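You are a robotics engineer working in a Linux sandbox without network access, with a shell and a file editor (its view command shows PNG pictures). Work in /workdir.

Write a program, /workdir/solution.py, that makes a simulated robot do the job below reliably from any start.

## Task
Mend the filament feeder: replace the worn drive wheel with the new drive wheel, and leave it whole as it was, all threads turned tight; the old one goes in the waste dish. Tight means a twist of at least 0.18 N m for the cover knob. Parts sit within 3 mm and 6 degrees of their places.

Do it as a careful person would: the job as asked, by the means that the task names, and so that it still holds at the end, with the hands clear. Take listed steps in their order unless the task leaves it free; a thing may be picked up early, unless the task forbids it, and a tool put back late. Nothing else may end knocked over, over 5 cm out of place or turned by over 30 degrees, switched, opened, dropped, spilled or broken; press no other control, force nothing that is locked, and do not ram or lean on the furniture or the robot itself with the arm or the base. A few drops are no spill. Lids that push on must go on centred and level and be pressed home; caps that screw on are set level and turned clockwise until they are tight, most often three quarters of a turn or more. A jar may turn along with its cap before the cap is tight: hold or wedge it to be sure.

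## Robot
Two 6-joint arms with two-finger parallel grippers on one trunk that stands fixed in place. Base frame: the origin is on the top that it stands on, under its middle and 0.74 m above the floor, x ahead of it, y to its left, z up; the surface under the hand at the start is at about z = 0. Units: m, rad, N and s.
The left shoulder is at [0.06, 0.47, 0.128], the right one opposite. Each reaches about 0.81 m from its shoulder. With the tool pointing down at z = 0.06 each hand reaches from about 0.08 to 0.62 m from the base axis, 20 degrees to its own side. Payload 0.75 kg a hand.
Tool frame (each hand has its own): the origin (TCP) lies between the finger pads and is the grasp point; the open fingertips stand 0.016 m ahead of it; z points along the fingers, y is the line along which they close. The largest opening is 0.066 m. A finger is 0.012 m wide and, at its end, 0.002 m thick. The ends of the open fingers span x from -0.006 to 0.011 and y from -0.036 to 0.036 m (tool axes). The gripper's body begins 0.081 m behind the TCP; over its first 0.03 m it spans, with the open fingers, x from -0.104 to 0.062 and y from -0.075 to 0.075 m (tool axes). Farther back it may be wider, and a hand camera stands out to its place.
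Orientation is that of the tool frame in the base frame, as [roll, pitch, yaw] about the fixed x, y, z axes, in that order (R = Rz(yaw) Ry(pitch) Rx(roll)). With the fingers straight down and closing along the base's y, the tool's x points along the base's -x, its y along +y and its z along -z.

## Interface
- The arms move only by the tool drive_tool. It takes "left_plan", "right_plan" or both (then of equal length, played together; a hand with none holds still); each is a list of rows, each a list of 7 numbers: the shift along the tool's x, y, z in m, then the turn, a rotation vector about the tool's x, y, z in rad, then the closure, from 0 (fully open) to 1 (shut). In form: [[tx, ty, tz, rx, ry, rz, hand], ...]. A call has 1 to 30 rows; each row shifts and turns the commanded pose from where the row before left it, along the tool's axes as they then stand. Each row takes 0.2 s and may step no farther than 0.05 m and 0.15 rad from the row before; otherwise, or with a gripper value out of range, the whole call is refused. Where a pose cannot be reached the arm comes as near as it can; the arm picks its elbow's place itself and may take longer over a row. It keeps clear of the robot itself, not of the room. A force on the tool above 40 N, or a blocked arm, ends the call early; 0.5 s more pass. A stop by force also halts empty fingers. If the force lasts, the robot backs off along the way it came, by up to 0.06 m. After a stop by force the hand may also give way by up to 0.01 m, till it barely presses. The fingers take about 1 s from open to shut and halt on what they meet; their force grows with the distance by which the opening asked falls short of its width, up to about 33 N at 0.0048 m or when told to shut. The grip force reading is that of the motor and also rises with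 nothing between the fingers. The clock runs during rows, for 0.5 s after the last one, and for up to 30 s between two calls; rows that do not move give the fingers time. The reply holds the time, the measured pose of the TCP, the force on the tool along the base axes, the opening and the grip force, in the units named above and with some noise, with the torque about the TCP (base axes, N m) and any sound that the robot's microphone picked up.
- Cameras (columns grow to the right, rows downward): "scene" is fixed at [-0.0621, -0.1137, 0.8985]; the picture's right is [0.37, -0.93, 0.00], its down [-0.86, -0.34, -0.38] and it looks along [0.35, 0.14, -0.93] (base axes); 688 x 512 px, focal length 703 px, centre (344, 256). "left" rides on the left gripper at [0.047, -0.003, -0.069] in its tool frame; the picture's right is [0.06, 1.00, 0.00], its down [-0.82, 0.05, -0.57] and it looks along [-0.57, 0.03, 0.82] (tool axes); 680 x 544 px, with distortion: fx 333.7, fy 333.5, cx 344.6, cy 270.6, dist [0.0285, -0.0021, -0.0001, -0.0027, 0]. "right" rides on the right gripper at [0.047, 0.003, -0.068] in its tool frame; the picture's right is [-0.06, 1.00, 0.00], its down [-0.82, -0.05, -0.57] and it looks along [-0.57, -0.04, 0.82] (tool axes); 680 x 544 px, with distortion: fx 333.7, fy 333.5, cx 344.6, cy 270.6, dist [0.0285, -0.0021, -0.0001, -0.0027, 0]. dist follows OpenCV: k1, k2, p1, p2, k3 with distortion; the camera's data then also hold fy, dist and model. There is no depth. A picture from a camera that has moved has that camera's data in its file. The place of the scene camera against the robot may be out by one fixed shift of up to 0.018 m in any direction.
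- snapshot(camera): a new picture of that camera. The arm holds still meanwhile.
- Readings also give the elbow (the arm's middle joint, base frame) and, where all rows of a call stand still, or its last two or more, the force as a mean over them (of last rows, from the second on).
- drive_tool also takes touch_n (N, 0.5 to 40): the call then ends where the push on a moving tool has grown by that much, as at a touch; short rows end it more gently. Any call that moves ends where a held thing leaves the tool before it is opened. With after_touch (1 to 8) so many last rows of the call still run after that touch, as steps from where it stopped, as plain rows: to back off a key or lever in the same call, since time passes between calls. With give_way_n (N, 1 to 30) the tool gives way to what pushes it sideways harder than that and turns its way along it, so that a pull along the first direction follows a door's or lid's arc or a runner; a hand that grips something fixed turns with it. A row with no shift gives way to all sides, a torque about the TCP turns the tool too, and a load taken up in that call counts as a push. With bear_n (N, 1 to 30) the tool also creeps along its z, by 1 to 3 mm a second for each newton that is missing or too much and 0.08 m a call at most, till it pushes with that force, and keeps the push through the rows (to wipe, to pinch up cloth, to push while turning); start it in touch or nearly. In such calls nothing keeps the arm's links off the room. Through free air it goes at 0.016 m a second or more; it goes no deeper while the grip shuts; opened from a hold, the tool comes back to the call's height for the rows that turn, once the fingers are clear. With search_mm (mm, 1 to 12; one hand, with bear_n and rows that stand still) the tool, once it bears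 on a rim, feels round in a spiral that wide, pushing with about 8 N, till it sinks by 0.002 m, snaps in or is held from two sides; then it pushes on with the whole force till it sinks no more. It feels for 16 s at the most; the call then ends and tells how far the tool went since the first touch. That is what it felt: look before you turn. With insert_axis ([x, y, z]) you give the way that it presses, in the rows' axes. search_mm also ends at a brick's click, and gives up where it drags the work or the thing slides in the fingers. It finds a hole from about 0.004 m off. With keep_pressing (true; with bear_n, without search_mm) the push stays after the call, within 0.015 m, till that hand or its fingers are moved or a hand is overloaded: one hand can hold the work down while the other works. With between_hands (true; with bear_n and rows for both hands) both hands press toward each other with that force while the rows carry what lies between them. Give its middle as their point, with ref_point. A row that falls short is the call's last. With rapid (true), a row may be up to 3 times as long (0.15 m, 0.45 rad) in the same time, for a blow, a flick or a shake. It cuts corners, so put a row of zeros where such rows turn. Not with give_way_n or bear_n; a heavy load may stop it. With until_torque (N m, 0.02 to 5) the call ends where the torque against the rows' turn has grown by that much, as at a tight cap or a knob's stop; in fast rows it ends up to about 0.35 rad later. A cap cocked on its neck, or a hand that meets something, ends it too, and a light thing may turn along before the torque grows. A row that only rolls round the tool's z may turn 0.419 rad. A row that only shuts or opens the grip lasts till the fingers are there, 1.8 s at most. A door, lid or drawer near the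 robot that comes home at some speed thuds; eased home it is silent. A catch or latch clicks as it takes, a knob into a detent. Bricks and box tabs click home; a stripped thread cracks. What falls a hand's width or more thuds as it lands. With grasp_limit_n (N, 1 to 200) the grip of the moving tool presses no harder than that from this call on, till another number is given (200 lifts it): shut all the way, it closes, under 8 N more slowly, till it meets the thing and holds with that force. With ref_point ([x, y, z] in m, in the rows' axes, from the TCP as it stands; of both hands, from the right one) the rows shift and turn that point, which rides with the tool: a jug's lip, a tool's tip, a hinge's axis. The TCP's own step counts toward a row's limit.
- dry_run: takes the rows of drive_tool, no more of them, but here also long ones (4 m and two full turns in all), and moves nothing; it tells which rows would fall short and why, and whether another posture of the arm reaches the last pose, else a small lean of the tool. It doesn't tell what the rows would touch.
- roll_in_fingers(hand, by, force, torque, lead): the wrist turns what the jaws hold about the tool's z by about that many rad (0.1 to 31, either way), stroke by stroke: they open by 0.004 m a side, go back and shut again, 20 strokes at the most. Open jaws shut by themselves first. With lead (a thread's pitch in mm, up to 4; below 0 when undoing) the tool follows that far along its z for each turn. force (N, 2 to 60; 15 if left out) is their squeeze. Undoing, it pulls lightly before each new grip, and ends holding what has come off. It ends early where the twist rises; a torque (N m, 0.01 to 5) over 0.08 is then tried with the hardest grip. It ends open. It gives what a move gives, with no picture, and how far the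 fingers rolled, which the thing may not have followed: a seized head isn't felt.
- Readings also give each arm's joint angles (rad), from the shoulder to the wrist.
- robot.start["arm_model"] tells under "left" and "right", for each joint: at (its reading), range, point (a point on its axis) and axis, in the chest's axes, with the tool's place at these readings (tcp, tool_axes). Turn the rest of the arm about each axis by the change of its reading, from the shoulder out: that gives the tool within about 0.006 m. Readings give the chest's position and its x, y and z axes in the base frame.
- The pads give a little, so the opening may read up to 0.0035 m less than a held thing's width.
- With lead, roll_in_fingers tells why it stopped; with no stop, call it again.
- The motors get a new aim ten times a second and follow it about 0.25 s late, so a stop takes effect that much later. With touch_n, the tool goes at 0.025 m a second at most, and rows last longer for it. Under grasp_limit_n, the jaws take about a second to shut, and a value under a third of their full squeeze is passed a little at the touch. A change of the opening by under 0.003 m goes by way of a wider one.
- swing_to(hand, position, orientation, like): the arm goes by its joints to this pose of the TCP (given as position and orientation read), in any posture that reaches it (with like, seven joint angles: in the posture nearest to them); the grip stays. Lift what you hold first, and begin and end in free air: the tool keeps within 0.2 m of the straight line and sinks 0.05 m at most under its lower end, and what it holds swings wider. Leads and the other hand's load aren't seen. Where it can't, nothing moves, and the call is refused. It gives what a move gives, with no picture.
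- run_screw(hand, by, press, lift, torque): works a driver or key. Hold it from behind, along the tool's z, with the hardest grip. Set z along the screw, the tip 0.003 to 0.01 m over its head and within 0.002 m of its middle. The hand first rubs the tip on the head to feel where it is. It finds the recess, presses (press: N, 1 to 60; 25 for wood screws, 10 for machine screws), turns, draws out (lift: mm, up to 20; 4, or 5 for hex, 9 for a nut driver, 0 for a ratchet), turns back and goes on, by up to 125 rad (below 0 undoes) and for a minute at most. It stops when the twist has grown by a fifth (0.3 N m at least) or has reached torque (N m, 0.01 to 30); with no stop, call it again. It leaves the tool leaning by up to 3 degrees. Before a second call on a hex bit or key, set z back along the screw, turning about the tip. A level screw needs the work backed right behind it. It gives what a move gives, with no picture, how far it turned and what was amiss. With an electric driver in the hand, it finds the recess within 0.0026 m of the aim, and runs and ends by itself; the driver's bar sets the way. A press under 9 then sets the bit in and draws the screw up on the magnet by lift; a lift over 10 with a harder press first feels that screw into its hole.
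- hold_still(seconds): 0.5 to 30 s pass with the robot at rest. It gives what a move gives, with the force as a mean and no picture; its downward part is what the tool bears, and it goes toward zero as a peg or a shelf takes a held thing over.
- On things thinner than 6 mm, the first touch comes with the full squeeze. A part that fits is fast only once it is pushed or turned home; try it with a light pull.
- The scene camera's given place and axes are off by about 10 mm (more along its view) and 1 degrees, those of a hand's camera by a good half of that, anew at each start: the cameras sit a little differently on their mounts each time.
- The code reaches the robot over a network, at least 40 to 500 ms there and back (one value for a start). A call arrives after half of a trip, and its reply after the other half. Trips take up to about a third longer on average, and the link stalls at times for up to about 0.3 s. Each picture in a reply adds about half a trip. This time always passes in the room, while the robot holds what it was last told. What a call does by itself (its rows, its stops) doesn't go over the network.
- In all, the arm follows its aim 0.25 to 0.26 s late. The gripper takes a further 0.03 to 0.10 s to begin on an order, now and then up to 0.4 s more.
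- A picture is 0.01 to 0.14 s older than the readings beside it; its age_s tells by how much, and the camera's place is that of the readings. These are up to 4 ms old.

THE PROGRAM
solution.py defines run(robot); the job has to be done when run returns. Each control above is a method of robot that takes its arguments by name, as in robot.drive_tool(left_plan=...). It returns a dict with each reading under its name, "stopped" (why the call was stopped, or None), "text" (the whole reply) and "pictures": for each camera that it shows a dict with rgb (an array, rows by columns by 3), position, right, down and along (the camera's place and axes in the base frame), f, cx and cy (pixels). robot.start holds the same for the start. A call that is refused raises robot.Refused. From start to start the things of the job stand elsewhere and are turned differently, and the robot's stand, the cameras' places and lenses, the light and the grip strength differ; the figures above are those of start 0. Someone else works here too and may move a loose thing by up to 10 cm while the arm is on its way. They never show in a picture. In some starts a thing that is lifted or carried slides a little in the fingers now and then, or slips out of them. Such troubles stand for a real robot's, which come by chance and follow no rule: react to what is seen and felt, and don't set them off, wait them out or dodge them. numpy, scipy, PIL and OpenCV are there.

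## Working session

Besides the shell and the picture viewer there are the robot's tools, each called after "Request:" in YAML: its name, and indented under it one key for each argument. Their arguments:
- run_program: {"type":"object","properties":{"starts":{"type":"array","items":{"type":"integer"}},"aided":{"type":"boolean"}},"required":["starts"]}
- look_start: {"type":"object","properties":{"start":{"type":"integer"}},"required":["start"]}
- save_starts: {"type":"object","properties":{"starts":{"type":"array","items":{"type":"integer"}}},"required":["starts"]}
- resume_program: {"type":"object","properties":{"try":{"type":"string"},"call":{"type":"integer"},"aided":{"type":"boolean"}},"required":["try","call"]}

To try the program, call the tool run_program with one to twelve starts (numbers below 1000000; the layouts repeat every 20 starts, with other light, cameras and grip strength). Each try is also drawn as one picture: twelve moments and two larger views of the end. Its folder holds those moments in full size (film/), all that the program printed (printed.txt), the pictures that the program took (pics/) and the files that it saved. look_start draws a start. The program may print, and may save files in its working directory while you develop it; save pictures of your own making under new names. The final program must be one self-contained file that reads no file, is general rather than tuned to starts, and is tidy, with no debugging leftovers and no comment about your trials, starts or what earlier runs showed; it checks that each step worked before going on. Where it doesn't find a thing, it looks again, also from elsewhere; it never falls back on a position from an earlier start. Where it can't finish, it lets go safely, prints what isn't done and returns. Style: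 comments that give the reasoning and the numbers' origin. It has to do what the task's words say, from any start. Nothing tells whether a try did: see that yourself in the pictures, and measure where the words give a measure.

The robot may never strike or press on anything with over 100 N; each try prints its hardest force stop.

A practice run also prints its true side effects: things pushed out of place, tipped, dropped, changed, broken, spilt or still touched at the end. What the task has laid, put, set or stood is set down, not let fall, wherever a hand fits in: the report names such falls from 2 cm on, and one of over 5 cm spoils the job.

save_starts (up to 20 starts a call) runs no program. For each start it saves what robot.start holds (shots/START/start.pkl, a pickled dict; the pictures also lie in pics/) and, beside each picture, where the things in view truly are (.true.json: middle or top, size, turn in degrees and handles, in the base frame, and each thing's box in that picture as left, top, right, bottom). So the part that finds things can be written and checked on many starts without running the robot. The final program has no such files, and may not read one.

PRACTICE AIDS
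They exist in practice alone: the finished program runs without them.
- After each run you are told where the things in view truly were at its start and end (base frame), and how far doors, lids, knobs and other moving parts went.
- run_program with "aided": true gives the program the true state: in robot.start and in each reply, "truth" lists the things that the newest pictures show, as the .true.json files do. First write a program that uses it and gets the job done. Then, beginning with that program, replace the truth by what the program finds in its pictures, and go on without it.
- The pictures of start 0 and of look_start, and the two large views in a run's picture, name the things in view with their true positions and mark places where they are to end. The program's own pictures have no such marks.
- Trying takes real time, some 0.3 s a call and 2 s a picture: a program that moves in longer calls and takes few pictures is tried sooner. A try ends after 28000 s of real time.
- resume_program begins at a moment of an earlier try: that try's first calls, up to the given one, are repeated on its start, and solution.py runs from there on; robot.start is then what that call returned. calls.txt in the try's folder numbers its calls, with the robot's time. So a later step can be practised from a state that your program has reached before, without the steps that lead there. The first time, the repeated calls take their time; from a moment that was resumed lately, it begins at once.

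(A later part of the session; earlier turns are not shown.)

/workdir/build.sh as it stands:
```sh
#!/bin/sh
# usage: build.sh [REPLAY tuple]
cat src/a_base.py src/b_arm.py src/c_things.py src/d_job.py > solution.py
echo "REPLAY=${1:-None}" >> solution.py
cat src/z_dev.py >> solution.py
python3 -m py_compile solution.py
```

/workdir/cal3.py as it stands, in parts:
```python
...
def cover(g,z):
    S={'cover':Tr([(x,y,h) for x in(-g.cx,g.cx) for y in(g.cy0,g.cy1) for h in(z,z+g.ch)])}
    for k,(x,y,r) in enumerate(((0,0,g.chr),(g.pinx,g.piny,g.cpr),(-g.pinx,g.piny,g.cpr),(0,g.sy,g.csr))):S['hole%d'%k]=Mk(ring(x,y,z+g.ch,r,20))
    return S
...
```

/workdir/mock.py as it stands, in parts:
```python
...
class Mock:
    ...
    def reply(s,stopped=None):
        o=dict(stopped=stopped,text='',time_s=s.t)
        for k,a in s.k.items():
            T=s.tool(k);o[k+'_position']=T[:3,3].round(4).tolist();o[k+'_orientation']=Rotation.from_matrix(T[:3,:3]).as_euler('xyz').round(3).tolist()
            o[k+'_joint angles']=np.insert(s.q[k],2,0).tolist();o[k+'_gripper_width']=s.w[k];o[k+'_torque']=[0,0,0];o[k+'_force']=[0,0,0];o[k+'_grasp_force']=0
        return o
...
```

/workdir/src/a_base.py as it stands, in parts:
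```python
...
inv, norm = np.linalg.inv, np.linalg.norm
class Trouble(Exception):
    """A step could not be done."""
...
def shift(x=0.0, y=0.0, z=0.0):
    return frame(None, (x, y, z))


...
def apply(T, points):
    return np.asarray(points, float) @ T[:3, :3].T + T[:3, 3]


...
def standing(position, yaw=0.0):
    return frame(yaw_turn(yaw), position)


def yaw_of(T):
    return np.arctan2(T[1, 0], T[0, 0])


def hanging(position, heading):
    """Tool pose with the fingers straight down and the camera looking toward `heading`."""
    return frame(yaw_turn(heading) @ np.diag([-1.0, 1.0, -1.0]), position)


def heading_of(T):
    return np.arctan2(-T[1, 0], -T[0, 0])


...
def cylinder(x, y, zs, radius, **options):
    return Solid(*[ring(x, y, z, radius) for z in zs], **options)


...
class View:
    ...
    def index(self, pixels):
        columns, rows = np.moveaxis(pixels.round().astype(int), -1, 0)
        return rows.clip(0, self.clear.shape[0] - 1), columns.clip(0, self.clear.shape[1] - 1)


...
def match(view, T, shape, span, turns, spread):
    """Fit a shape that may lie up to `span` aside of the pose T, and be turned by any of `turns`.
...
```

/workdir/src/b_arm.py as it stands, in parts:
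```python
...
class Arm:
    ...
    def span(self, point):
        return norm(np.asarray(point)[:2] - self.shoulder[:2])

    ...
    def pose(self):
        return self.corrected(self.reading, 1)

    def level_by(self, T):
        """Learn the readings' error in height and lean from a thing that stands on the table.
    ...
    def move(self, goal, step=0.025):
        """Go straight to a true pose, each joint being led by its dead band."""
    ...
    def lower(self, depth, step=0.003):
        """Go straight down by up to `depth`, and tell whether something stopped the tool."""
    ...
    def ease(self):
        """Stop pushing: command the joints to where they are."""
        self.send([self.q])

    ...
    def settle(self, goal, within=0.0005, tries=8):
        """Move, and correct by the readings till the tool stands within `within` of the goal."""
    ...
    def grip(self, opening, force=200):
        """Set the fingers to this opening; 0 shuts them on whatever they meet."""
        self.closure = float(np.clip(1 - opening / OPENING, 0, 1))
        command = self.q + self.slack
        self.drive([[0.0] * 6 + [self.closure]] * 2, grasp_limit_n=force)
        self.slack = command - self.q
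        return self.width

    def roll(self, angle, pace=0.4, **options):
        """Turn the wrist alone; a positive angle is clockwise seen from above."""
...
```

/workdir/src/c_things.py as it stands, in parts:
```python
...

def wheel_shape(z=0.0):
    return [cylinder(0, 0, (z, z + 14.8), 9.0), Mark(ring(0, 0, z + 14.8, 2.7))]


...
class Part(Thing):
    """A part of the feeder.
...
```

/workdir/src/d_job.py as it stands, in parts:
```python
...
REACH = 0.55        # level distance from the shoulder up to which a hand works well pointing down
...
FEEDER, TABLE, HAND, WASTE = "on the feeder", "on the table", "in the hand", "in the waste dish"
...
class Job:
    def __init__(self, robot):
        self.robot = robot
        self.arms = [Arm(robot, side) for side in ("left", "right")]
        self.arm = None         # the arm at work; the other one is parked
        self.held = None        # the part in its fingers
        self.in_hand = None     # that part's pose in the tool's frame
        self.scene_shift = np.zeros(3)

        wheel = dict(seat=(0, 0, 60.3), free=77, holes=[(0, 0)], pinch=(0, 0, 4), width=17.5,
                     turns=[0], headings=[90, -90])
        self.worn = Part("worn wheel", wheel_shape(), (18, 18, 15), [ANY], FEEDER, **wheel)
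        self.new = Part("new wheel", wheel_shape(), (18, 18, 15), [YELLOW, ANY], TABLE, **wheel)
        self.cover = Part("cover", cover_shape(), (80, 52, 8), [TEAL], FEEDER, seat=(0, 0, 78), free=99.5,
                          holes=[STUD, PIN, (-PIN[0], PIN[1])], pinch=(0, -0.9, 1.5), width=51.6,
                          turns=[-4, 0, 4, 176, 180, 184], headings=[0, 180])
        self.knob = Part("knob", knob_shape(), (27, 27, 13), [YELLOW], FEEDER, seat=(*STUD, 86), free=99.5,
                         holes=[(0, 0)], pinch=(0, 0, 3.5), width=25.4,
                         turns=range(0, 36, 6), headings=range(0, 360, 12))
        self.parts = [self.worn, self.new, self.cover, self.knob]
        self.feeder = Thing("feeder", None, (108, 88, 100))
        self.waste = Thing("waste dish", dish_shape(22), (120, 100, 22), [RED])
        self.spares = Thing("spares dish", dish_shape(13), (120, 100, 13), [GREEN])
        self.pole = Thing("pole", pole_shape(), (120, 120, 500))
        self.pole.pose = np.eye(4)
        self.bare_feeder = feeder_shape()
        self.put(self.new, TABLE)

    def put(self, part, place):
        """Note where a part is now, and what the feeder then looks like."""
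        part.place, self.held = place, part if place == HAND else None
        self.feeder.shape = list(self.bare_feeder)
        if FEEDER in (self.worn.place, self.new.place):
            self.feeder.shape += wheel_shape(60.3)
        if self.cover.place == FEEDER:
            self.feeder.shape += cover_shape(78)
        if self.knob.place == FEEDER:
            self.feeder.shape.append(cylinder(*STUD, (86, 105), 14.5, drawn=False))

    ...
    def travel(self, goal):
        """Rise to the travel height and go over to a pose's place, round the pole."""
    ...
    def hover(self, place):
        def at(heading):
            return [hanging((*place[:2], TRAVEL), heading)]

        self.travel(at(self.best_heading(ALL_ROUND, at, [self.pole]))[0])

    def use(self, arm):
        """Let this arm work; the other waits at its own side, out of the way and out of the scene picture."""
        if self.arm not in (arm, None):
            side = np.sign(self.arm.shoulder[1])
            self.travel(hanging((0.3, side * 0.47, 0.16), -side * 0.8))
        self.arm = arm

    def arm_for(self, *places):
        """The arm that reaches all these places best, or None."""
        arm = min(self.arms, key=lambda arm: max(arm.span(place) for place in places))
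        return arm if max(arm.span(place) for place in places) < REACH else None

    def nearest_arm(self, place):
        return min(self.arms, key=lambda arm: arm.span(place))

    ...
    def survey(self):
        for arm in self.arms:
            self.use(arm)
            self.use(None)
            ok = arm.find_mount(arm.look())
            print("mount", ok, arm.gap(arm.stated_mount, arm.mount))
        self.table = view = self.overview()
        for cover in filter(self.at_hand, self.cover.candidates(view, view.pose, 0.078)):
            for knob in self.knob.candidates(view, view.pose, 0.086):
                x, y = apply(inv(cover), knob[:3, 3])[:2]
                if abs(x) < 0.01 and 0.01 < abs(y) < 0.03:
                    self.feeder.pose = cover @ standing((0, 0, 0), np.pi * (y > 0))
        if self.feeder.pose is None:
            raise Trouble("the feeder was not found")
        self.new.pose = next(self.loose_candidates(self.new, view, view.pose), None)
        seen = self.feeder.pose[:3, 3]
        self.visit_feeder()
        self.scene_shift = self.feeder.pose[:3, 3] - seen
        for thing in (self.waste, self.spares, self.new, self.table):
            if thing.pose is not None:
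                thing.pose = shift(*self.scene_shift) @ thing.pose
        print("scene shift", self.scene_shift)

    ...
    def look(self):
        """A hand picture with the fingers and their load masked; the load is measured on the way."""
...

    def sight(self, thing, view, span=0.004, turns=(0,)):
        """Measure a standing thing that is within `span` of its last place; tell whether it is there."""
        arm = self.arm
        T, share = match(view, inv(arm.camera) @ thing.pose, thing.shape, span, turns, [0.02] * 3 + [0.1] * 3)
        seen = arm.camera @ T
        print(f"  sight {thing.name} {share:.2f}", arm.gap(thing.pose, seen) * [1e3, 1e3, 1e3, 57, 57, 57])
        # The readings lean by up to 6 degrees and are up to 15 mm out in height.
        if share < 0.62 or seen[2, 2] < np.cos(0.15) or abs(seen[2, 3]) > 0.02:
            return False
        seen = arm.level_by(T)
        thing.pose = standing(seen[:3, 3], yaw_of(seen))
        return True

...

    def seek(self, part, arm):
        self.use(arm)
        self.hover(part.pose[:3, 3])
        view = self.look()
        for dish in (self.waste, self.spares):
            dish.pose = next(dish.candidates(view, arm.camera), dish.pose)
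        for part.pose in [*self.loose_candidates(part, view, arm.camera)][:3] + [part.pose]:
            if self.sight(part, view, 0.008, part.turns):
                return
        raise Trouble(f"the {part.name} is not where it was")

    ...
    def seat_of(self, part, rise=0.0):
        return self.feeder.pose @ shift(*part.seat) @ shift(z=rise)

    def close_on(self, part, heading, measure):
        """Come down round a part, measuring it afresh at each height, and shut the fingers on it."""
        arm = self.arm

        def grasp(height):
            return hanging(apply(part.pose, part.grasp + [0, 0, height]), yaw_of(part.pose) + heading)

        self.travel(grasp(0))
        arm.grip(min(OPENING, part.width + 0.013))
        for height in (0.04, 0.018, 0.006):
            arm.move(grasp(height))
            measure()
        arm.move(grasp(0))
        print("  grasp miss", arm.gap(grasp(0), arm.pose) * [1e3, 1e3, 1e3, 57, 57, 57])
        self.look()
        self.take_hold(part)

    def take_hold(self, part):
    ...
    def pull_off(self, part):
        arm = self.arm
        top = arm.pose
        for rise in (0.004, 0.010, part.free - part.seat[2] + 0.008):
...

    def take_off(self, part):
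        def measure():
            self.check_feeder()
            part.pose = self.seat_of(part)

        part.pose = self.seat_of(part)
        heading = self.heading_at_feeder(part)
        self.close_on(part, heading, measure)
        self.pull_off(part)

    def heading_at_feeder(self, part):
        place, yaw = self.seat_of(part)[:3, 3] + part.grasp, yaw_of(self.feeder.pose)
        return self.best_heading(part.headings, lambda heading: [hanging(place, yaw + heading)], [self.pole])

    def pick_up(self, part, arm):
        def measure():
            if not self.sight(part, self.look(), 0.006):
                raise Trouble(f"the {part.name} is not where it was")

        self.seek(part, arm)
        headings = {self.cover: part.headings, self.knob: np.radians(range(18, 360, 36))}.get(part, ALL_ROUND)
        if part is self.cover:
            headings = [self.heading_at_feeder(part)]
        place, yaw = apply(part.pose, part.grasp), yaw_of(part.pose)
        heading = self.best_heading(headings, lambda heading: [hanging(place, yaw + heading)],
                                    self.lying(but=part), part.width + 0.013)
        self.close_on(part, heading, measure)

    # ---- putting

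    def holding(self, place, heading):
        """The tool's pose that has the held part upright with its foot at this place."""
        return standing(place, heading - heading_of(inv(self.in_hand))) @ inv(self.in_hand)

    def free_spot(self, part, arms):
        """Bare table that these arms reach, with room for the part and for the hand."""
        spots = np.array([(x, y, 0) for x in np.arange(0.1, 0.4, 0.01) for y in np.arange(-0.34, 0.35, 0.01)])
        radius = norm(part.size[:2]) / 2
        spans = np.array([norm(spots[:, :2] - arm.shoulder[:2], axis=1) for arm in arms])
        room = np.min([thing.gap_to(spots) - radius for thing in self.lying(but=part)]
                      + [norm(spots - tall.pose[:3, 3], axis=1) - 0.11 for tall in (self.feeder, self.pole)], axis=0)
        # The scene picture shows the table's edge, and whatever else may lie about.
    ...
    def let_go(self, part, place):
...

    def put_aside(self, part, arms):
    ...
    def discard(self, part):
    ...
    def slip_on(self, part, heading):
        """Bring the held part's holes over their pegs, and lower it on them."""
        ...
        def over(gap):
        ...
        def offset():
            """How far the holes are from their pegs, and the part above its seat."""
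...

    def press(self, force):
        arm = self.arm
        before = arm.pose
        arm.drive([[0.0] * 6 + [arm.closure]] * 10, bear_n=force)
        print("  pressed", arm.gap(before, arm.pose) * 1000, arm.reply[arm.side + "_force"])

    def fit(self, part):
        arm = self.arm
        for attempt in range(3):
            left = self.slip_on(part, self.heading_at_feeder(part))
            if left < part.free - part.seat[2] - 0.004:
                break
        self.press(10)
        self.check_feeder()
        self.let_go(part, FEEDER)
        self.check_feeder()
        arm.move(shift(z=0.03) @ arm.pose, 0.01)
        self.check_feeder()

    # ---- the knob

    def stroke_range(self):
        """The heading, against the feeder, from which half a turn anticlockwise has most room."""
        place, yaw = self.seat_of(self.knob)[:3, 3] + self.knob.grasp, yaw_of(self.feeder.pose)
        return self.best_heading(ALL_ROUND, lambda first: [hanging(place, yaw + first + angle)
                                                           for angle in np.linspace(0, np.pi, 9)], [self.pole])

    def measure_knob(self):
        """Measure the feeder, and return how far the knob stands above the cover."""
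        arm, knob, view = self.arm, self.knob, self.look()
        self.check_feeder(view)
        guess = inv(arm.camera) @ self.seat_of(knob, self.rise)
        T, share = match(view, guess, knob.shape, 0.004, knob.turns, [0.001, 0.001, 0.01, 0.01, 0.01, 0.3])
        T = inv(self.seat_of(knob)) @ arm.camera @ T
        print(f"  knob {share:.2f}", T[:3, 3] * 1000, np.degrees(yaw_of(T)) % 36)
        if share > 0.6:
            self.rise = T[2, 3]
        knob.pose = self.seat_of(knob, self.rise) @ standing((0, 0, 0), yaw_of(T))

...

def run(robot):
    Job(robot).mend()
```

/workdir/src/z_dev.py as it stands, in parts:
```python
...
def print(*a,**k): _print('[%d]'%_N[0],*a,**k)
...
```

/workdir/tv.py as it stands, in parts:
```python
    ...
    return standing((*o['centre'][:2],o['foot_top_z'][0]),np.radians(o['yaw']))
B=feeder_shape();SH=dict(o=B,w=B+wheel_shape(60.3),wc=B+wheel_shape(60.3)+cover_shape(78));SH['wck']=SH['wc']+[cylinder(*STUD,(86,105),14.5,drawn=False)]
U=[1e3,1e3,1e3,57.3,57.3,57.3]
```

View /workdir/my/a.png

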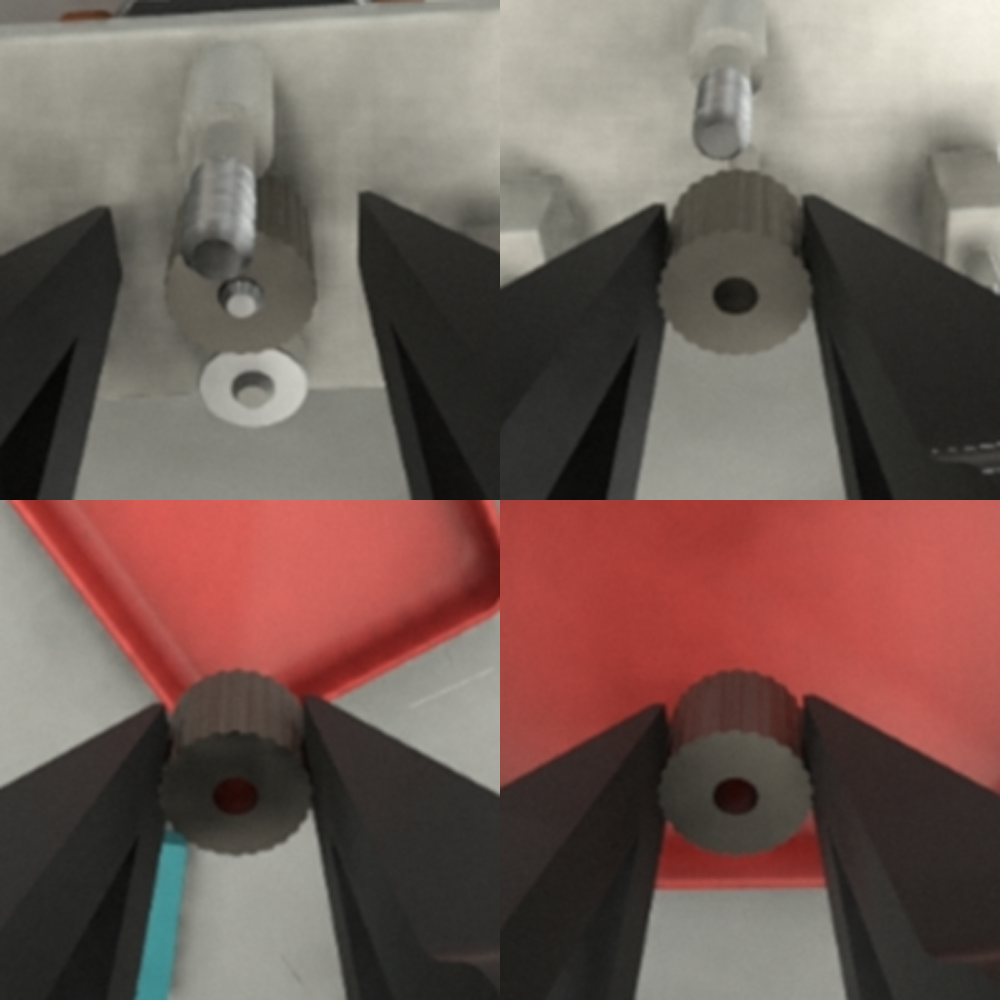

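View /workdir/my/b.png

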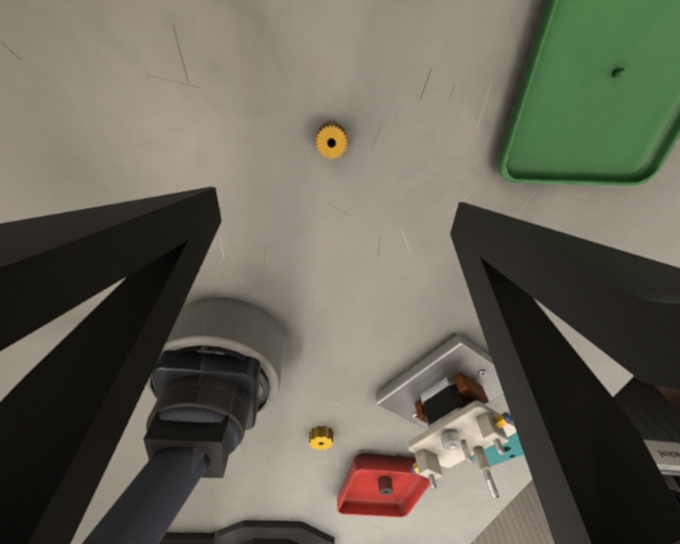

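```bash
cd /workdir && cp -r src old/src_1 && python3 - <<'EOF'
import re
p='src/d_job.py';s=open(p).read()
def sub(a,b,n=1):
    global s
    assert s.count(a)>=1,a
    s=s.replace(a,b) if n==0 else s.replace(a,b,n)
def cut(a,b,new):
    global s
    i=s.index(a);j=s.index(b,i) if b else len(s)
    s=s[:i]+new+s[j:]
sub('width=17.5','width=16.8')
sub('Part("worn wheel", wheel_shape(),','Part("worn wheel", wheel_shape(9.0),')
sub('Part("new wheel", wheel_shape(),','Part("new wheel", wheel_shape(8.7),')
sub('''        if FEEDER in (self.worn.place, self.new.place):
            self.feeder.shape += wheel_shape(60.3)
''','''        if FEEDER in (self.worn.place, self.new.place):
            self.feeder.shape += wheel_shape(8.85, 60.3)
''')
sub('''        self.scene_shift = np.zeros(3)

''','''        self.scene_shift = np.zeros(3)
        self.rise = 0.0         # height of the knob's foot over the cover
        self.tight = False

''')
cut('    def sight(self','    def seek(self','''    def sight(self, part, view, span, turns=(0,)):
        """Measure a standing part that is within `span` of its last place; tell whether it is there."""
        camera = self.arm.camera
        T, share = match(view, inv(camera) @ part.pose, part.shape, span, turns, [0.02, 0.02, 0.006, 0.02, 0.02, 0.2])
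        print(f"  sight {part.name} {share:.2f}", self.arm.gap(part.pose, camera @ T) * [1e3, 1e3, 1e3, 57, 57, 57])
        if share > 0.62:
            part.pose = upright(camera @ T, part.size[2])
        return share > 0.62

    def sight_feeder(self, view, span, turns, level):
        """Measure the feeder. With `level`, it also tells by how much the arm's readings are out."""
        arm, feeder = self.arm, self.feeder
        guess = shift(z=-feeder.pose[2, 3]) @ feeder.pose
        spread = [0.02, 0.02, 0.02, 0.06, 0.06, 0.15] if level else [0.02, 0.02, 0.002, 0.003, 0.003, 0.1]
        T, share = match(view, inv(arm.camera) @ guess, feeder.shape, span, turns, spread)
        print(f"  feeder {level} {share:.2f}", arm.gap(feeder.pose, arm.camera @ T) * [1e3, 1e3, 1e3, 57, 57, 57])
        if share < 0.65:
            return False
        if level:
            arm.level_by(T)
        feeder.pose = upright(arm.camera @ T, 0.085)
        return True

    def check_feeder(self, level=False):
        view = self.look()
        level = level and self.held is not self.cover
        if not (self.sight_feeder(view, 0.004, [0], level)
                or self.sight_feeder(view, 0.025, np.radians(range(-12, 13, 4)), level)):
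            raise Trouble("the feeder is not where it was")
        return view

    def visit_feeder(self):
        self.use(self.nearest_arm(self.feeder.pose[:3, 3]))
        self.hover(self.feeder.pose[:3, 3])
        if not self.sight_feeder(self.look(), 0.055, np.radians(range(-8, 9, 4)), True):
            raise Trouble("the feeder is not where it was")

''')
sub('''            measure()
        arm.move(grasp(0))''','''            measure(height)
        arm.move(grasp(0))''')
sub('''        def measure():
            self.check_feeder()
''','''        def measure(height):
            self.check_feeder(level=height > 0.01)
''')
sub('''        self.pull_off(part)

    def heading_at''','''        self.pull_off(part)
        part.arm_error = self.arm.error.copy()

    def heading_at''')
sub('''        def measure():
            if not self.sight''','''        def measure(height):
            if not self.sight''')
sub('''    def take_off(self, part):
''','''    def take_off(self, part, arm):
''')
sub('''        part.pose = self.seat_of(part)
        heading =''','''        self.use(arm)
        part.pose = self.seat_of(part)
        heading =''')
cut('        if part is self.cover:\n            heading = heading_of','    def press(','''        if part is self.cover:
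            heading, arm.error = heading_of(inv(self.in_hand)), part.arm_error.copy()
        self.travel(over(0.03))
        for gaps in ((0.03, 0.018, 0.011, 0.007, 0.004, 0.002), *[(0.012, 0.008, 0.005, 0.002)] * 4):
            for gap in gaps:
                arm.move(over(gap), 0.012)
                self.check_feeder(level=gap > 0.015)
                print("  offset", gap, np.array(offset()) * 1000 - [0, top * 1000], (inv(self.seat_of(part)) @ arm.pose @ self.in_hand)[:2, 3] * 1000)
                if gap < 0.006 and offset()[0] < 0.0005:
                    break
            if offset()[0] < 0.001:
                touched = arm.lower(offset()[1] + 0.008)
                print("  lowered", touched, np.array(offset()) * 1000)
                self.check_feeder()
                print("  seen", np.array(offset()) * 1000)
                if offset()[1] < top - 0.004:
                    return offset()[1]
        raise Trouble(f"the {part.name} would not go on")

''')
cut('    def fit(self','    # ---- the knob','''    def fit(self, part):
        arm = self.arm
        self.slip_on(part, self.heading_at_feeder(part))
        self.press(10)
        self.check_feeder()
        print("  home", (inv(self.seat_of(part)) @ arm.pose @ self.in_hand)[:3, 3] * 1000)
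        self.let_go(part, FEEDER)
        self.check_feeder()
        arm.move(shift(z=0.03) @ arm.pose, 0.01)
        self.check_feeder()

''')
cut('    def measure_knob(','def run(robot)','''    def measure_knob(self, level=False):
        """Measure the feeder, and how far the knob stands above the cover."""
        arm, knob = self.arm, self.knob
        view = self.check_feeder(level)
        guess = inv(arm.camera) @ self.seat_of(knob, self.rise)
        T, share = match(view, guess, knob.shape, 0.004, knob.turns, [0.001, 0.001, 0.01, 0.01, 0.01, 0.3])
        T = inv(self.seat_of(knob)) @ arm.camera @ T
        print(f"  knob {share:.2f}", T[:3, 3] * 1000, np.degrees(yaw_of(T)) % 36)
        if share < 0.6:
            raise Trouble("the knob is not on its stud")
        self.rise = T[2, 3]
        knob.pose = self.seat_of(knob, self.rise) @ standing((0, 0, 0), yaw_of(T))

    def reach_knob(self, heading):
        arm, knob = self.arm, self.knob
        self.travel(hanging(self.seat_of(knob)[:3, 3], yaw_of(self.feeder.pose) + heading))
        arm.grip(knob.width + 0.013)
        for height in (0.03, 0.014, 0.005, 0):
            arm.move(hanging(self.seat_of(knob, self.rise + height)[:3, 3] + knob.grasp, yaw_of(self.feeder.pose) + heading))
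            self.measure_knob(level=height > 0.01)

    def grip_knob(self):
        arm, knob = self.arm, self.knob
        goal = hanging(knob.pose[:3, 3] + knob.grasp, heading_of(arm.pose))
        arm.settle(goal, 0.001, 4)
        print("  centred", arm.gap(goal, arm.pose) * [1e3, 1e3, 1e3, 57, 57, 57])
        if abs(arm.grip(0) - knob.width) > 0.003:
            raise Trouble("the fingers missed the knob")

    def regrip_knob(self, back):
        """Open, turn the wrist back, and tell how far the knob has risen since the last look."""
        arm, before = self.arm, self.rise
        arm.grip(self.knob.width + 0.013)
        arm.roll(back)
        self.measure_knob()
        return self.rise - before

    def unscrew(self):
        arm, knob = self.arm, self.knob
        self.reach_knob(self.stroke_range())
        rises = []
        while len(rises) < 2 or self.rise < 0.004 or sum(rises[-2:]) > 0.0004:
            if len(rises) > 24:
                raise Trouble("the knob does not come off its thread")
            self.grip_knob()
            arm.roll(-np.pi)
            rises.append(self.regrip_knob(np.pi))
        self.grip_knob()
        self.take_hold(knob)
        self.pull_off(knob)

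    def start_knob(self):
        arm, knob = self.arm, self.knob
        self.rise = self.slip_on(knob, self.stroke_range() + np.pi)
        arm.roll(np.pi, until_torque=0.15)
        self.let_go(knob, FEEDER)
        self.regrip_knob(-np.pi)
        self.screw()

    def screw(self):
        arm, knob = self.arm, self.knob
        for stroke in range(20):
            self.grip_knob()
            before, q = arm.pose, arm.q[5]
            done = arm.roll(np.pi, 0.4 if self.rise > 0.0009 else 0.11, until_torque=0.12)
            print("stroke", stroke, done, arm.width, arm.gap(before, arm.pose) * [1e3, 1e3, 1e3, 57, 57, 57],
                  arm.reply[arm.side + "_torque"])
            if not done:
                break
            self.regrip_knob(-np.pi)
        for k in range(6):
            q = arm.q[5]
            done = arm.roll(0.03, until_torque=0.25)
            print("  nudge", done, arm.q[5] - q, arm.reply[arm.side + "_torque"])
            if not done:
                break
        arm.ease()
        arm.grip(0.038)
        self.measure_knob()
        self.tight = True

    # ---- the order of work

    def due(self):
        """The part to be dealt with next, or None when the job is done."""
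        if self.new.place != FEEDER:
            order = [part for part in (self.knob, self.cover, self.worn) if part.place == FEEDER]
            return self.held or (order + [self.new if self.worn.place == WASTE else self.worn])[0]
        return self.cover if self.cover.place != FEEDER else None if self.tight else self.knob

    def carrier(self, start, goal):
        """The arm for a way: one that reaches both ends, else the one that reaches the first."""
        arms = [arm for arm in self.arms if max(arm.span(start), arm.span(goal)) < REACH]
        return min(arms, key=lambda arm: arm.span(goal)) if arms else self.nearest_arm(start)

    def advance(self, part):
        """Take a part one step farther."""
        goal = (self.waste if part is self.worn else self.feeder).pose[:3, 3]
        going_on = part is self.new or self.new.place == FEEDER
        print("STEP", part.name, part.place)
        if part.place == TABLE:
            self.pick_up(part, self.carrier(part.pose[:3, 3], goal))
        elif part.place == FEEDER and part is self.knob:
            self.use(self.nearest_arm(goal))
            if going_on:
                self.reach_knob(self.stroke_range() + np.pi)
                self.screw()
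            else:
                self.unscrew()
        elif part.place == FEEDER:
            self.take_off(part, self.carrier(self.feeder.pose[:3, 3], goal))
        elif self.arm.span(goal) > REACH and self.arm is not self.nearest_arm(goal):
            self.put_aside(part, self.arms)     # the other arm takes it on from there
        elif part is self.worn:
            self.discard(part)
        elif not going_on:
            self.put_aside(part, [self.arm])
        elif part is self.knob:
            self.start_knob()
        else:
            self.fit(part)

    def mend(self):
        self.survey()
        while part := self.due():
            self.advance(part)
        self.use(None)


''')
sub('''    def arm_for(self, *places):
        """The arm that reaches all these places best, or None."""
        arm = min(self.arms, key=lambda arm: max(arm.span(place) for place in places))
        return arm if max(arm.span(place) for place in places) < REACH else None

''','')
open(p,'w').write(s)
p='src/c_things.py';s=open(p).read()
sub('''def wheel_shape(z=0.0):
    return [cylinder(0, 0, (z, z + 14.8), 9.0), Mark''','''def wheel_shape(radius, z=0.0):
    """A wheel's teeth are too fine to follow: it passes for a cylinder of their mean radius."""
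    return [cylinder(0, 0, (z, z + 14.8), radius, vague=0.25), Mark''')
open(p,'w').write(s)
p='src/a_base.py';s=open(p).read()
sub('''def hanging(''','''def upright(T, height):
    """The standing pose that agrees with T at this height over its foot."""
    return standing(apply(T, (0, 0, height)) - (0, 0, height), yaw_of(T))


def hanging(''')
open(p,'w').write(s)
EOF
sed -i 's/wheel_shape(60.3)/wheel_shape(8.85,60.3)/g' tv.py; ./build.sh; time python3 tm.py 0 2 8 19
```

```text
0 calls 372 time 502 turns 6.0 {'new': [-0.0, 0.0, 60.0], 'cover': [-0.0, 0.0, 78.0], 'knob': [0.0, -20.0, 86.0]} worn [-1.  2.  4.] pole 0.026 []
2 calls 381 time 520 turns 6.0 {'new': [0.0, -0.0, 60.0], 'cover': [0.0, 0.0, 78.0], 'knob': [0.0, -20.0, 86.0]} worn [1. 0. 4.] pole 0.023 []
8 calls 384 time 522 turns 6.0 {'new': [-0.0, -0.0, 60.0], 'cover': [0.0, 0.0, 78.0], 'knob': [0.0, -20.0, 86.0]} worn [-1.  1.  4.] pole 0.003 []
19 calls 409 time 559 turns 6.0 {'new': [-0.0, -0.0, 60.0], 'cover': [-0.0, -0.0, 78.0], 'knob': [-0.0, -20.0, 86.0]} worn [-1. -0.  4.] pole 0.065 []
real	0m24.047s
user	0m21.791s
sys	0m1.011s
```

Request:
run_program:
  starts: [0,2,10,5]
  aided: true

```text
start 0: the program ran to its end; ended at 654 s after 420 calls; force stops 0; side effects: none; picture: runs/013_start0/film.png
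truly, at the start (base frame, m): filament feeder middle [0.204, 0.061, 0.05], turned 53.0 degrees; new drive wheel middle [0.347, 0.132, 0.008], turned 132.0 degrees; feeder cover middle [0.205, 0.06, 0.082], turned 53.0 degrees; cover knob middle [0.22, 0.048, 0.092], turned 53.0 degrees; worn drive wheel middle [0.204, 0.061, 0.068], turned 53.0 degrees; waste top [0.293, -0.105, 0.004], turned 18.0 degrees; waste dish middle [0.293, -0.105, 0.011], turned 18.0 degrees; spares dish middle [0.24, 0.253, 0.007], turned 99.0 degrees
truly, at the end (base frame, m): filament feeder middle [0.204, 0.062, 0.05], turned 53.0 degrees; new drive wheel middle [0.204, 0.062, 0.068], turned 14.0 degrees; feeder cover middle [0.205, 0.062, 0.082], turned 53.0 degrees; cover knob middle [0.221, 0.05, 0.092], turned -130.0 degrees; worn drive wheel middle [0.297, -0.1, 0.012], turned -30.0 degrees; waste top [0.294, -0.103, 0.004], turned 18.0 degrees; spares dish middle [0.24, 0.253, 0.007], turned 99.0 degrees; waste dish middle [0.294, -0.103, 0.011], turned 18.0 degrees
 -0.11, 0.02]
[377]   feeder False 0.84 [ 0.1963  0.0264  0.1913 -0.0206  0.0066 -0.2323]
[377]   knob 0.98 [-0.5852 -0.4268  2.6853] 17.12762377324886
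[380]   centred [-0.6524  0.3228  1.9187  0.1424 -0.1008  0.2851]
[382] stroke 6 True 0.0251 [   0.7       0.6      -0.4       0.3569   -0.4859 -178.9287] [0.48, 0.09, 0.02]
[385]   feeder False 0.84 [ 0.1935  0.0401 -0.1672  0.0178  0.0239  0.0767]
[385]   knob 0.98 [-0.581  -0.4217  2.0721] 17.006799556073517
[385]   centred [ 0.1031  0.2865  1.3991 -0.227   0.0813  0.0002]
[387] stroke 7 True 0.0251 [  -0.4       0.2      -0.2      -0.3104   -1.2892 -178.8674] [-0.12, -0.12, 0.05]
[390]   feeder False 0.86 [ 0.1073  0.3906 -0.0196  0.0322  0.0237  0.518 ]
[390]   knob 0.97 [-0.6348 -0.4049  1.5955] 15.541880619373686
[390]   centred [ 0.5576  0.2895  1.9953 -0.1731 -0.0788 -0.    ]
[392] stroke 8 True 0.0251 [  -1.4      -0.3      -0.4       0.2718   -1.2648 -178.6396] [-0.16, 0.02, 0.01]
[395]   feeder False 0.84 [0.1178 0.0829 0.0895 0.0272 0.0368 0.2363]
[395]   knob 1.00 [-0.6089 -0.4894  1.0628] 15.489020613834416
[396]   centred [-0.6616  0.4764  0.0385 -0.0969  0.0609  0.057 ]
[398] stroke 9 True 0.0251 [   0.3      -0.5      -0.9      -0.0004    0.5241 -178.7647] [0.25, 0.26, 0.03]
[401]   feeder False 0.87 [-0.1529  0.2823 -0.2804  0.0364 -0.0101 -0.1286]
[401]   knob 0.99 [-0.5712 -0.4371  0.5816] 16.17144345285693
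[401]   centred [ 0.0317  0.6868 -1.9998  0.6001 -0.0532  0.0012]
[403] stroke 10 True 0.0251 [  -0.6       0.       -0.5       0.3639    0.8442 -178.5875] [0.16, -0.1, 0.16]
[406]   feeder False 0.85 [-0.403   0.2199  0.0894  0.0281 -0.0236  0.0583]
[406]   knob 0.99 [-0.5971 -0.4866  0.167 ] 16.18149816950006
[407]   centred [ 0.0584  0.6913  1.9254  0.2443 -0.0593  0.2282]
[409]    > stopped in row 3 (left hand): the torque grew by the amount asked; the commanded pose is now the measured one
[409] stroke 11 False 0.0251 [-1.9     0.      0.      0.0678  0.3146 -6.2648] [0.25, 0.09, -0.18]
[410]   nudge True 0.002322730668167239 [0.47, 0.05, 0.2]
[411]   nudge True -0.029515927954016696 [-0.39, -0.12, 0.21]
[412]   nudge True -0.029522597444424648 [-0.05, -0.15, 0.25]
[413]   nudge True -0.025376222851523966 [0.31, 0.07, 0.29]
[414]   nudge True -0.026474793301547006 [0.06, -0.16, 0.28]
[415]   nudge True -0.03441539961846085 [0.57, 0.07, 0.33]
[418]   feeder False 0.80 [-1.2294  0.7269  0.107   0.0833  0.0724 -2.4427]
[418]   knob 1.00 [-0.6093 -0.4489  0.0256] 4.0594831979807084

start 2: the program crashed; ended at 468 s after 351 calls; force stops 0; side effects: fd nut is still touched; picture: runs/013_start2/film.png
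truly, at the start (base frame, m): filament feeder middle [0.209, -0.031, 0.05], turned 59.0 degrees; new drive wheel middle [0.064, 0.184, 0.008], turned 18.0 degrees; feeder cover middle [0.21, -0.031, 0.082], turned 59.0 degrees; cover knob middle [0.226, -0.042, 0.092], turned 59.0 degrees; worn drive wheel middle [0.209, -0.031, 0.068], turned 59.0 degrees; waste top [0.192, -0.23, 0.004], turned 87.0 degrees; waste dish middle [0.192, -0.23, 0.011], turned 87.0 degrees; spares dish middle [0.213, 0.242, 0.007], turned 97.0 degrees
truly, at the end (base frame, m): filament feeder middle [0.209, -0.032, 0.05], turned 58.0 degrees; new drive wheel middle [0.209, -0.032, 0.068], turned 75.0 degrees; feeder cover middle [0.21, -0.033, 0.082], turned 58.0 degrees; cover knob middle [0.226, -0.043, 0.108], turned -124.0 degrees; waste dish middle [0.193, -0.228, 0.011], turned 87.0 degrees; spares dish middle [0.213, 0.242, 0.007], turned 97.0 degrees
337]   feeder False 0.90 [ 0.3392 -0.39   -0.1767 -0.0021  0.0146 -0.1059]
[337]   offset 0.012 [ 1.3118 13.2718] [0.1343 1.3049]
[339]   in hand knob 0.91 [ 0.0047  0.0249 -0.0111 -0.0986 -0.0006 -0.0943]
[339]   feeder False 0.86 [-0.39    0.1361  0.3894 -0.0024 -0.0058  0.0485]
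[339]   offset 0.008 [1.5377 9.7959] [0.2665 1.5144]
[341]   in hand knob 0.92 [-0.0083 -0.0434 -0.087   0.2258 -0.2359  0.1007]
[341]   feeder False 0.84 [ 0.1883  0.2817 -0.0176  0.0006 -0.0092  0.0261]
[341]   offset 0.005 [1.4979 3.9989] [-0.5543  1.3916]
[343]   in hand knob 0.94 [ 0.0293 -0.0044 -0.023   0.0177  0.0728 -0.0041]
[343]   feeder False 0.83 [-0.2082  0.0453 -0.3003 -0.0027 -0.0166 -0.0882]
[343]   offset 0.002 [2.0217 2.3222] [-0.1543  2.0158]
[345]   in hand knob 0.94 [-0.0519  0.0068  0.144  -0.0598  0.1366  0.0802]
[345]   feeder False 0.87 [ 0.494  -0.376  -0.025   0.0079 -0.0079  0.0334]
[345]   offset 0.012 [ 2.0625 12.002 ] [-0.0885  2.0606]
[347]   in hand knob 0.94 [-0.025  -0.0002 -0.0276  0.0082 -0.1576 -0.01  ]
[347]   feeder False 0.85 [-0.2386  0.1016  0.1399 -0.0016 -0.0164 -0.0183]
[347]   offset 0.008 [1.5147 7.391 ] [-1.009   1.1297]
[349]   in hand knob 0.93 [ 0.0621 -0.0022 -0.0657  0.03    0.0454  0.0341]
[349]   feeder False 0.85 [ 0.0236  0.186   0.0368 -0.0029 -0.0142  0.021 ]
[349]   offset 0.005 [1.547  7.0223] [0.7593 1.3479]
[351]   in hand knob 0.93 [ 0.0135 -0.0348 -0.0553  0.1843 -0.047   0.0887]
[351]   feeder False 0.80 [-0.0191 -0.107   0.0841 -0.0012  0.0042  0.0249]
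[351]   offset 0.002 [1.3205 2.3898] [-0.7972  1.0527]
Traceback (most recent call last):
  File "solution.py", line 1239, in run
    try: _run(_Spy(robot))
         ~~~~^^^^^^^^^^^^^
  File "solution.py", line 1194, in run
    Job(robot).mend()
    ~~~~~~~~~~~~~~~^^
  File "solution.py", line 1189, in mend
    self.advance(part)
    ~~~~~~~~~~~~^^^^^^
  File "solution.py", line 1182, in advance
    self.start_knob()
    ~~~~~~~~~~~~~~~^^
  File "solution.py", line 1117, in start_knob
    self.rise = self.slip_on(knob, self.stroke_range() + np.pi)
                ~~~~~~~~~~~~^^^^^^^^^^^^^^^^^^^^^^^^^^^^^^^^^^^
  File "solution.py", line 1037, in slip_on
    raise Trouble(f"the {part.name} would not go on")
<run_path>.Trouble: the knob would not go on

start 10: the program crashed; ended at 325 s after 206 calls; force stops 0; side effects: none; picture: runs/013_start10/film.png
truly, at the start (base frame, m): filament feeder middle [0.233, -0.06, 0.05], turned 49.0 degrees; new drive wheel middle [0.254, 0.157, 0.014], turned -22.0 degrees; feeder cover middle [0.233, -0.061, 0.082], turned 49.0 degrees; cover knob middle [0.248, -0.074, 0.092], turned 49.0 degrees; worn drive wheel middle [0.233, -0.06, 0.068], turned 49.0 degrees; waste top [0.252, -0.237, 0.004], turned 82.0 degrees; spares dish middle [0.226, 0.142, 0.007], turned 106.0 degrees; waste dish middle [0.252, -0.237, 0.011], turned 82.0 degrees
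truly, at the end (base frame, m): filament feeder middle [0.234, -0.061, 0.05], turned 49.0 degrees; new drive wheel middle [0.254, 0.157, 0.014], turned -22.0 degrees; feeder cover middle [0.373, -0.132, 0.004], turned 47.0 degrees; cover knob middle [0.112, -0.128, 0.007], turned -153.0 degrees; worn drive wheel middle [0.254, -0.232, 0.012], turned -43.0 degrees; waste top [0.254, -0.235, 0.004], turned 82.0 degrees; spares dish middle [0.226, 0.142, 0.007], turned 106.0 degrees; waste dish middle [0.254, -0.235, 0.011], turned 82.0 degrees
2707  0.2235  0.3596]
[168]   feeder True 0.84 [-0.0468  0.0087  0.0015 -0.0335 -0.0944 -0.3009]
[170]   feeder False 0.85 [ 0.2802  0.0131 -0.132   0.0055  0.0426  0.0863]
[171]   grasp miss [ 0.75   -0.9602 -0.6021 -0.1446 -0.3684  0.027 ]
[173]   width 0.0168
[174]   pulled [-0.2    -0.1     5.1    -0.1414 -5.095   1.0124] 0.0168 [-0.9, 0.0, -6.3]
[175]   in hand worn wheel 0.77 [-0.1631  0.0002  0.4711  0.2348 -0.7717 -0.303 ]
[175]   feeder False 0.78 [-0.226  -0.1454 -0.5746 -0.0309  0.005  -0.0685]
[176]   pulled [ 0.     -0.1     8.4    -2.6702 -2.9959  2.9829] 0.0168 [-2.0, 0.8, -6.6]
[177]   in hand worn wheel 0.82 [ 0.2026 -0.0204 -0.0113  0.2188  1.1343 -0.2574]
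[177]   feeder False 0.73 [ 0.1039 -0.1211  0.1759 -0.0227  0.0518  0.0828]
[178]   pulled [ 0.1    -0.9    22.7    -6.2268 -3.9537  4.9497] 0.0168 [-1.0, 0.9, -6.0]
[179]   in hand worn wheel 0.90 [ 0.0597  0.0486 -0.0998 -0.2796 -0.0545 -0.3379]
[179]   feeder False 0.76 [-0.5626 -0.2864 -0.0514  0.006   0.0401  0.0213]
[179] STEP worn wheel in the hand
[183]   in hand worn wheel 0.94 [-0.022   0.1074  0.051  -0.3593  0.2697  0.0871]
[186]   in hand worn wheel 0.98 [-0.0858  0.0429  0.0816 -0.1954 -0.1135  0.0235]
[194]   set down True [ 0.2517 -0.232   0.0027]
[198] STEP new wheel on the table
[202]   sight new wheel 0.93 [-1.5407  0.6778 -0.7219 -0.0308 -0.1103  1.4653]
[206]   sight new wheel 0.44 [ -4.0014 -10.6772   3.0604  -0.0929   0.0383   0.0458]
Traceback (most recent call last):
  File "solution.py", line 1239, in run
    try: _run(_Spy(robot))
         ~~~~^^^^^^^^^^^^^
  File "solution.py", line 1194, in run
    Job(robot).mend()
    ~~~~~~~~~~~~~~~^^
  File "solution.py", line 1189, in mend
    self.advance(part)
    ~~~~~~~~~~~~^^^^^^
  File "solution.py", line 1165, in advance
    self.pick_up(part, self.carrier(part.pose[:3, 3], goal))
    ~~~~~~~~~~~~^^^^^^^^^^^^^^^^^^^^^^^^^^^^^^^^^^^^^^^^^^^^
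  File "solution.py", line 951, in pick_up
    self.close_on(part, heading, measure)
    ~~~~~~~~~~~~~^^^^^^^^^^^^^^^^^^^^^^^^
  File "solution.py", line 900, in close_on
    measure(height)
    ~~~~~~~^^^^^^^^
  File "solution.py", line 942, in measure
    raise Trouble(f"the {part.name} is not where it was")
<run_path>.Trouble: the new wheel is not where it was

start 5: the program crashed; ended at 333 s after 261 calls; force stops 0; side effects: fd wheel is still touched; picture: runs/013_start5/film.png
truly, at the start (base frame, m): filament feeder middle [0.173, 0.004, 0.05], turned -46.0 degrees; new drive wheel middle [0.289, 0.028, 0.008], turned -51.0 degrees; feeder cover middle [0.172, 0.003, 0.082], turned -46.0 degrees; cover knob middle [0.158, -0.01, 0.092], turned -46.0 degrees; worn drive wheel middle [0.173, 0.004, 0.068], turned -46.0 degrees; waste top [0.226, 0.223, 0.004], turned -111.0 degrees; waste dish middle [0.226, 0.223, 0.011], turned -111.0 degrees; spares dish middle [0.197, -0.247, 0.007], turned -53.0 degrees; cloth tray middle [0.388, 0.675, 0.013], turned -90.0 degrees
truly, at the end (base frame, m): filament feeder middle [0.172, 0.002, 0.05], turned -43.0 degrees; new drive wheel middle [0.175, 0.002, 0.09], turned -118.0 degrees; feeder cover middle [0.109, -0.127, 0.004], turned 132.0 degrees; cover knob middle [0.237, -0.132, 0.007], turned 52.0 degrees; worn drive wheel middle [0.233, 0.225, 0.012], turned 49.0 degrees; waste top [0.226, 0.222, 0.004], turned -111.0 degrees; waste dish middle [0.226, 0.222, 0.011], turned -111.0 degrees; spares dish middle [0.197, -0.247, 0.007], turned -53.0 degrees; green wiping cloth middle [0.106, 0.682, 0.023], its own corners [[0.067, 0.787, 0.002], [0.071, 0.699, 0.001], [0.171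, 0.603, 0.001], [0.078, 0.728, 0.024]], 18% lying open
78]
[247]   feeder False 0.82 [ 0.055  -0.3312 -0.1805 -0.0159  0.0015  0.0175]
[247]   offset 0.012 [5.0464 9.7887] [ 4.9737 -0.8533]
[249]   in hand new wheel 0.96 [-0.1676  0.001   0.3732 -0.0605  0.1546 -0.0976]
[249]   feeder False 0.84 [-0.1022  0.0702 -0.1548 -0.0066 -0.0176 -0.09  ]
[249]   offset 0.008 [3.4745 9.5894] [2.3666 2.5438]
[251]   in hand new wheel 0.97 [ 0.3108  0.0759 -0.097  -0.2973  0.9768  0.3494]
[251]   feeder False 0.82 [ 0.2009 -0.091   0.1677 -0.0512 -0.0311 -0.0011]
[251]   offset 0.005 [3.4521 6.4004] [1.9482 2.8498]
[253]   in hand new wheel 0.98 [-0.2313  0.0439  0.3562 -0.2098  0.0148  0.2073]
[253]   feeder False 0.84 [ 0.0007  0.1713 -0.3018  0.0124  0.0228 -0.0316]
[253]   offset 0.002 [4.3643 2.411 ] [3.6348 2.4157]
[255]   in hand new wheel 0.96 [-0.0441 -0.1937  0.0199  0.778  -0.2046 -0.022 ]
[255]   feeder False 0.84 [-0.1522 -0.2811  0.0813 -0.0604 -0.0017  0.0426]
[255]   offset 0.012 [ 3.9113 11.3375] [3.562  1.6157]
[257]   in hand new wheel 0.99 [ 0.1788  0.1264 -0.1919 -0.4578  0.2598 -0.0246]
[257]   feeder False 0.82 [ 0.1396 -0.0786  0.1967  0.0042  0.0025 -0.0326]
[257]   offset 0.008 [2.9572 7.0165] [2.7542 1.0769]
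[259]   in hand new wheel 0.99 [ 0.0216 -0.0135  0.1136 -0.007   0.3888 -0.0292]
[259]   feeder False 0.82 [-0.0216 -0.09    0.0536  0.0131  0.0174  0.0363]
[259]   offset 0.005 [3.1826 6.7487] [2.9916 1.0858]
[261]   in hand new wheel 0.98 [-0.2398 -0.0064  0.1199  0.0525 -0.6488 -0.1443]
[261]   feeder False 0.80 [ 0.1517 -0.1122 -0.3078 -0.0625 -0.0223 -0.0515]
[261]   offset 0.002 [3.1455 6.1279] [2.1785 2.2691]
Traceback (most recent call last):
  File "solution.py", line 1239, in run
    try: _run(_Spy(robot))
         ~~~~^^^^^^^^^^^^^
  File "solution.py", line 1194, in run
    Job(robot).mend()
    ~~~~~~~~~~~~~~~^^
  File "solution.py", line 1189, in mend
    self.advance(part)
    ~~~~~~~~~~~~^^^^^^
  File "solution.py", line 1184, in advance
    self.fit(part)
    ~~~~~~~~^^^^^^
  File "solution.py", line 1047, in fit
    self.slip_on(part, self.heading_at_feeder(part))
    ~~~~~~~~~~~~^^^^^^^^^^^^^^^^^^^^^^^^^^^^^^^^^^^^
  File "solution.py", line 1037, in slip_on
    raise Trouble(f"the {part.name} would not go on")
<run_path>.Trouble: the new wheel would not go on
```

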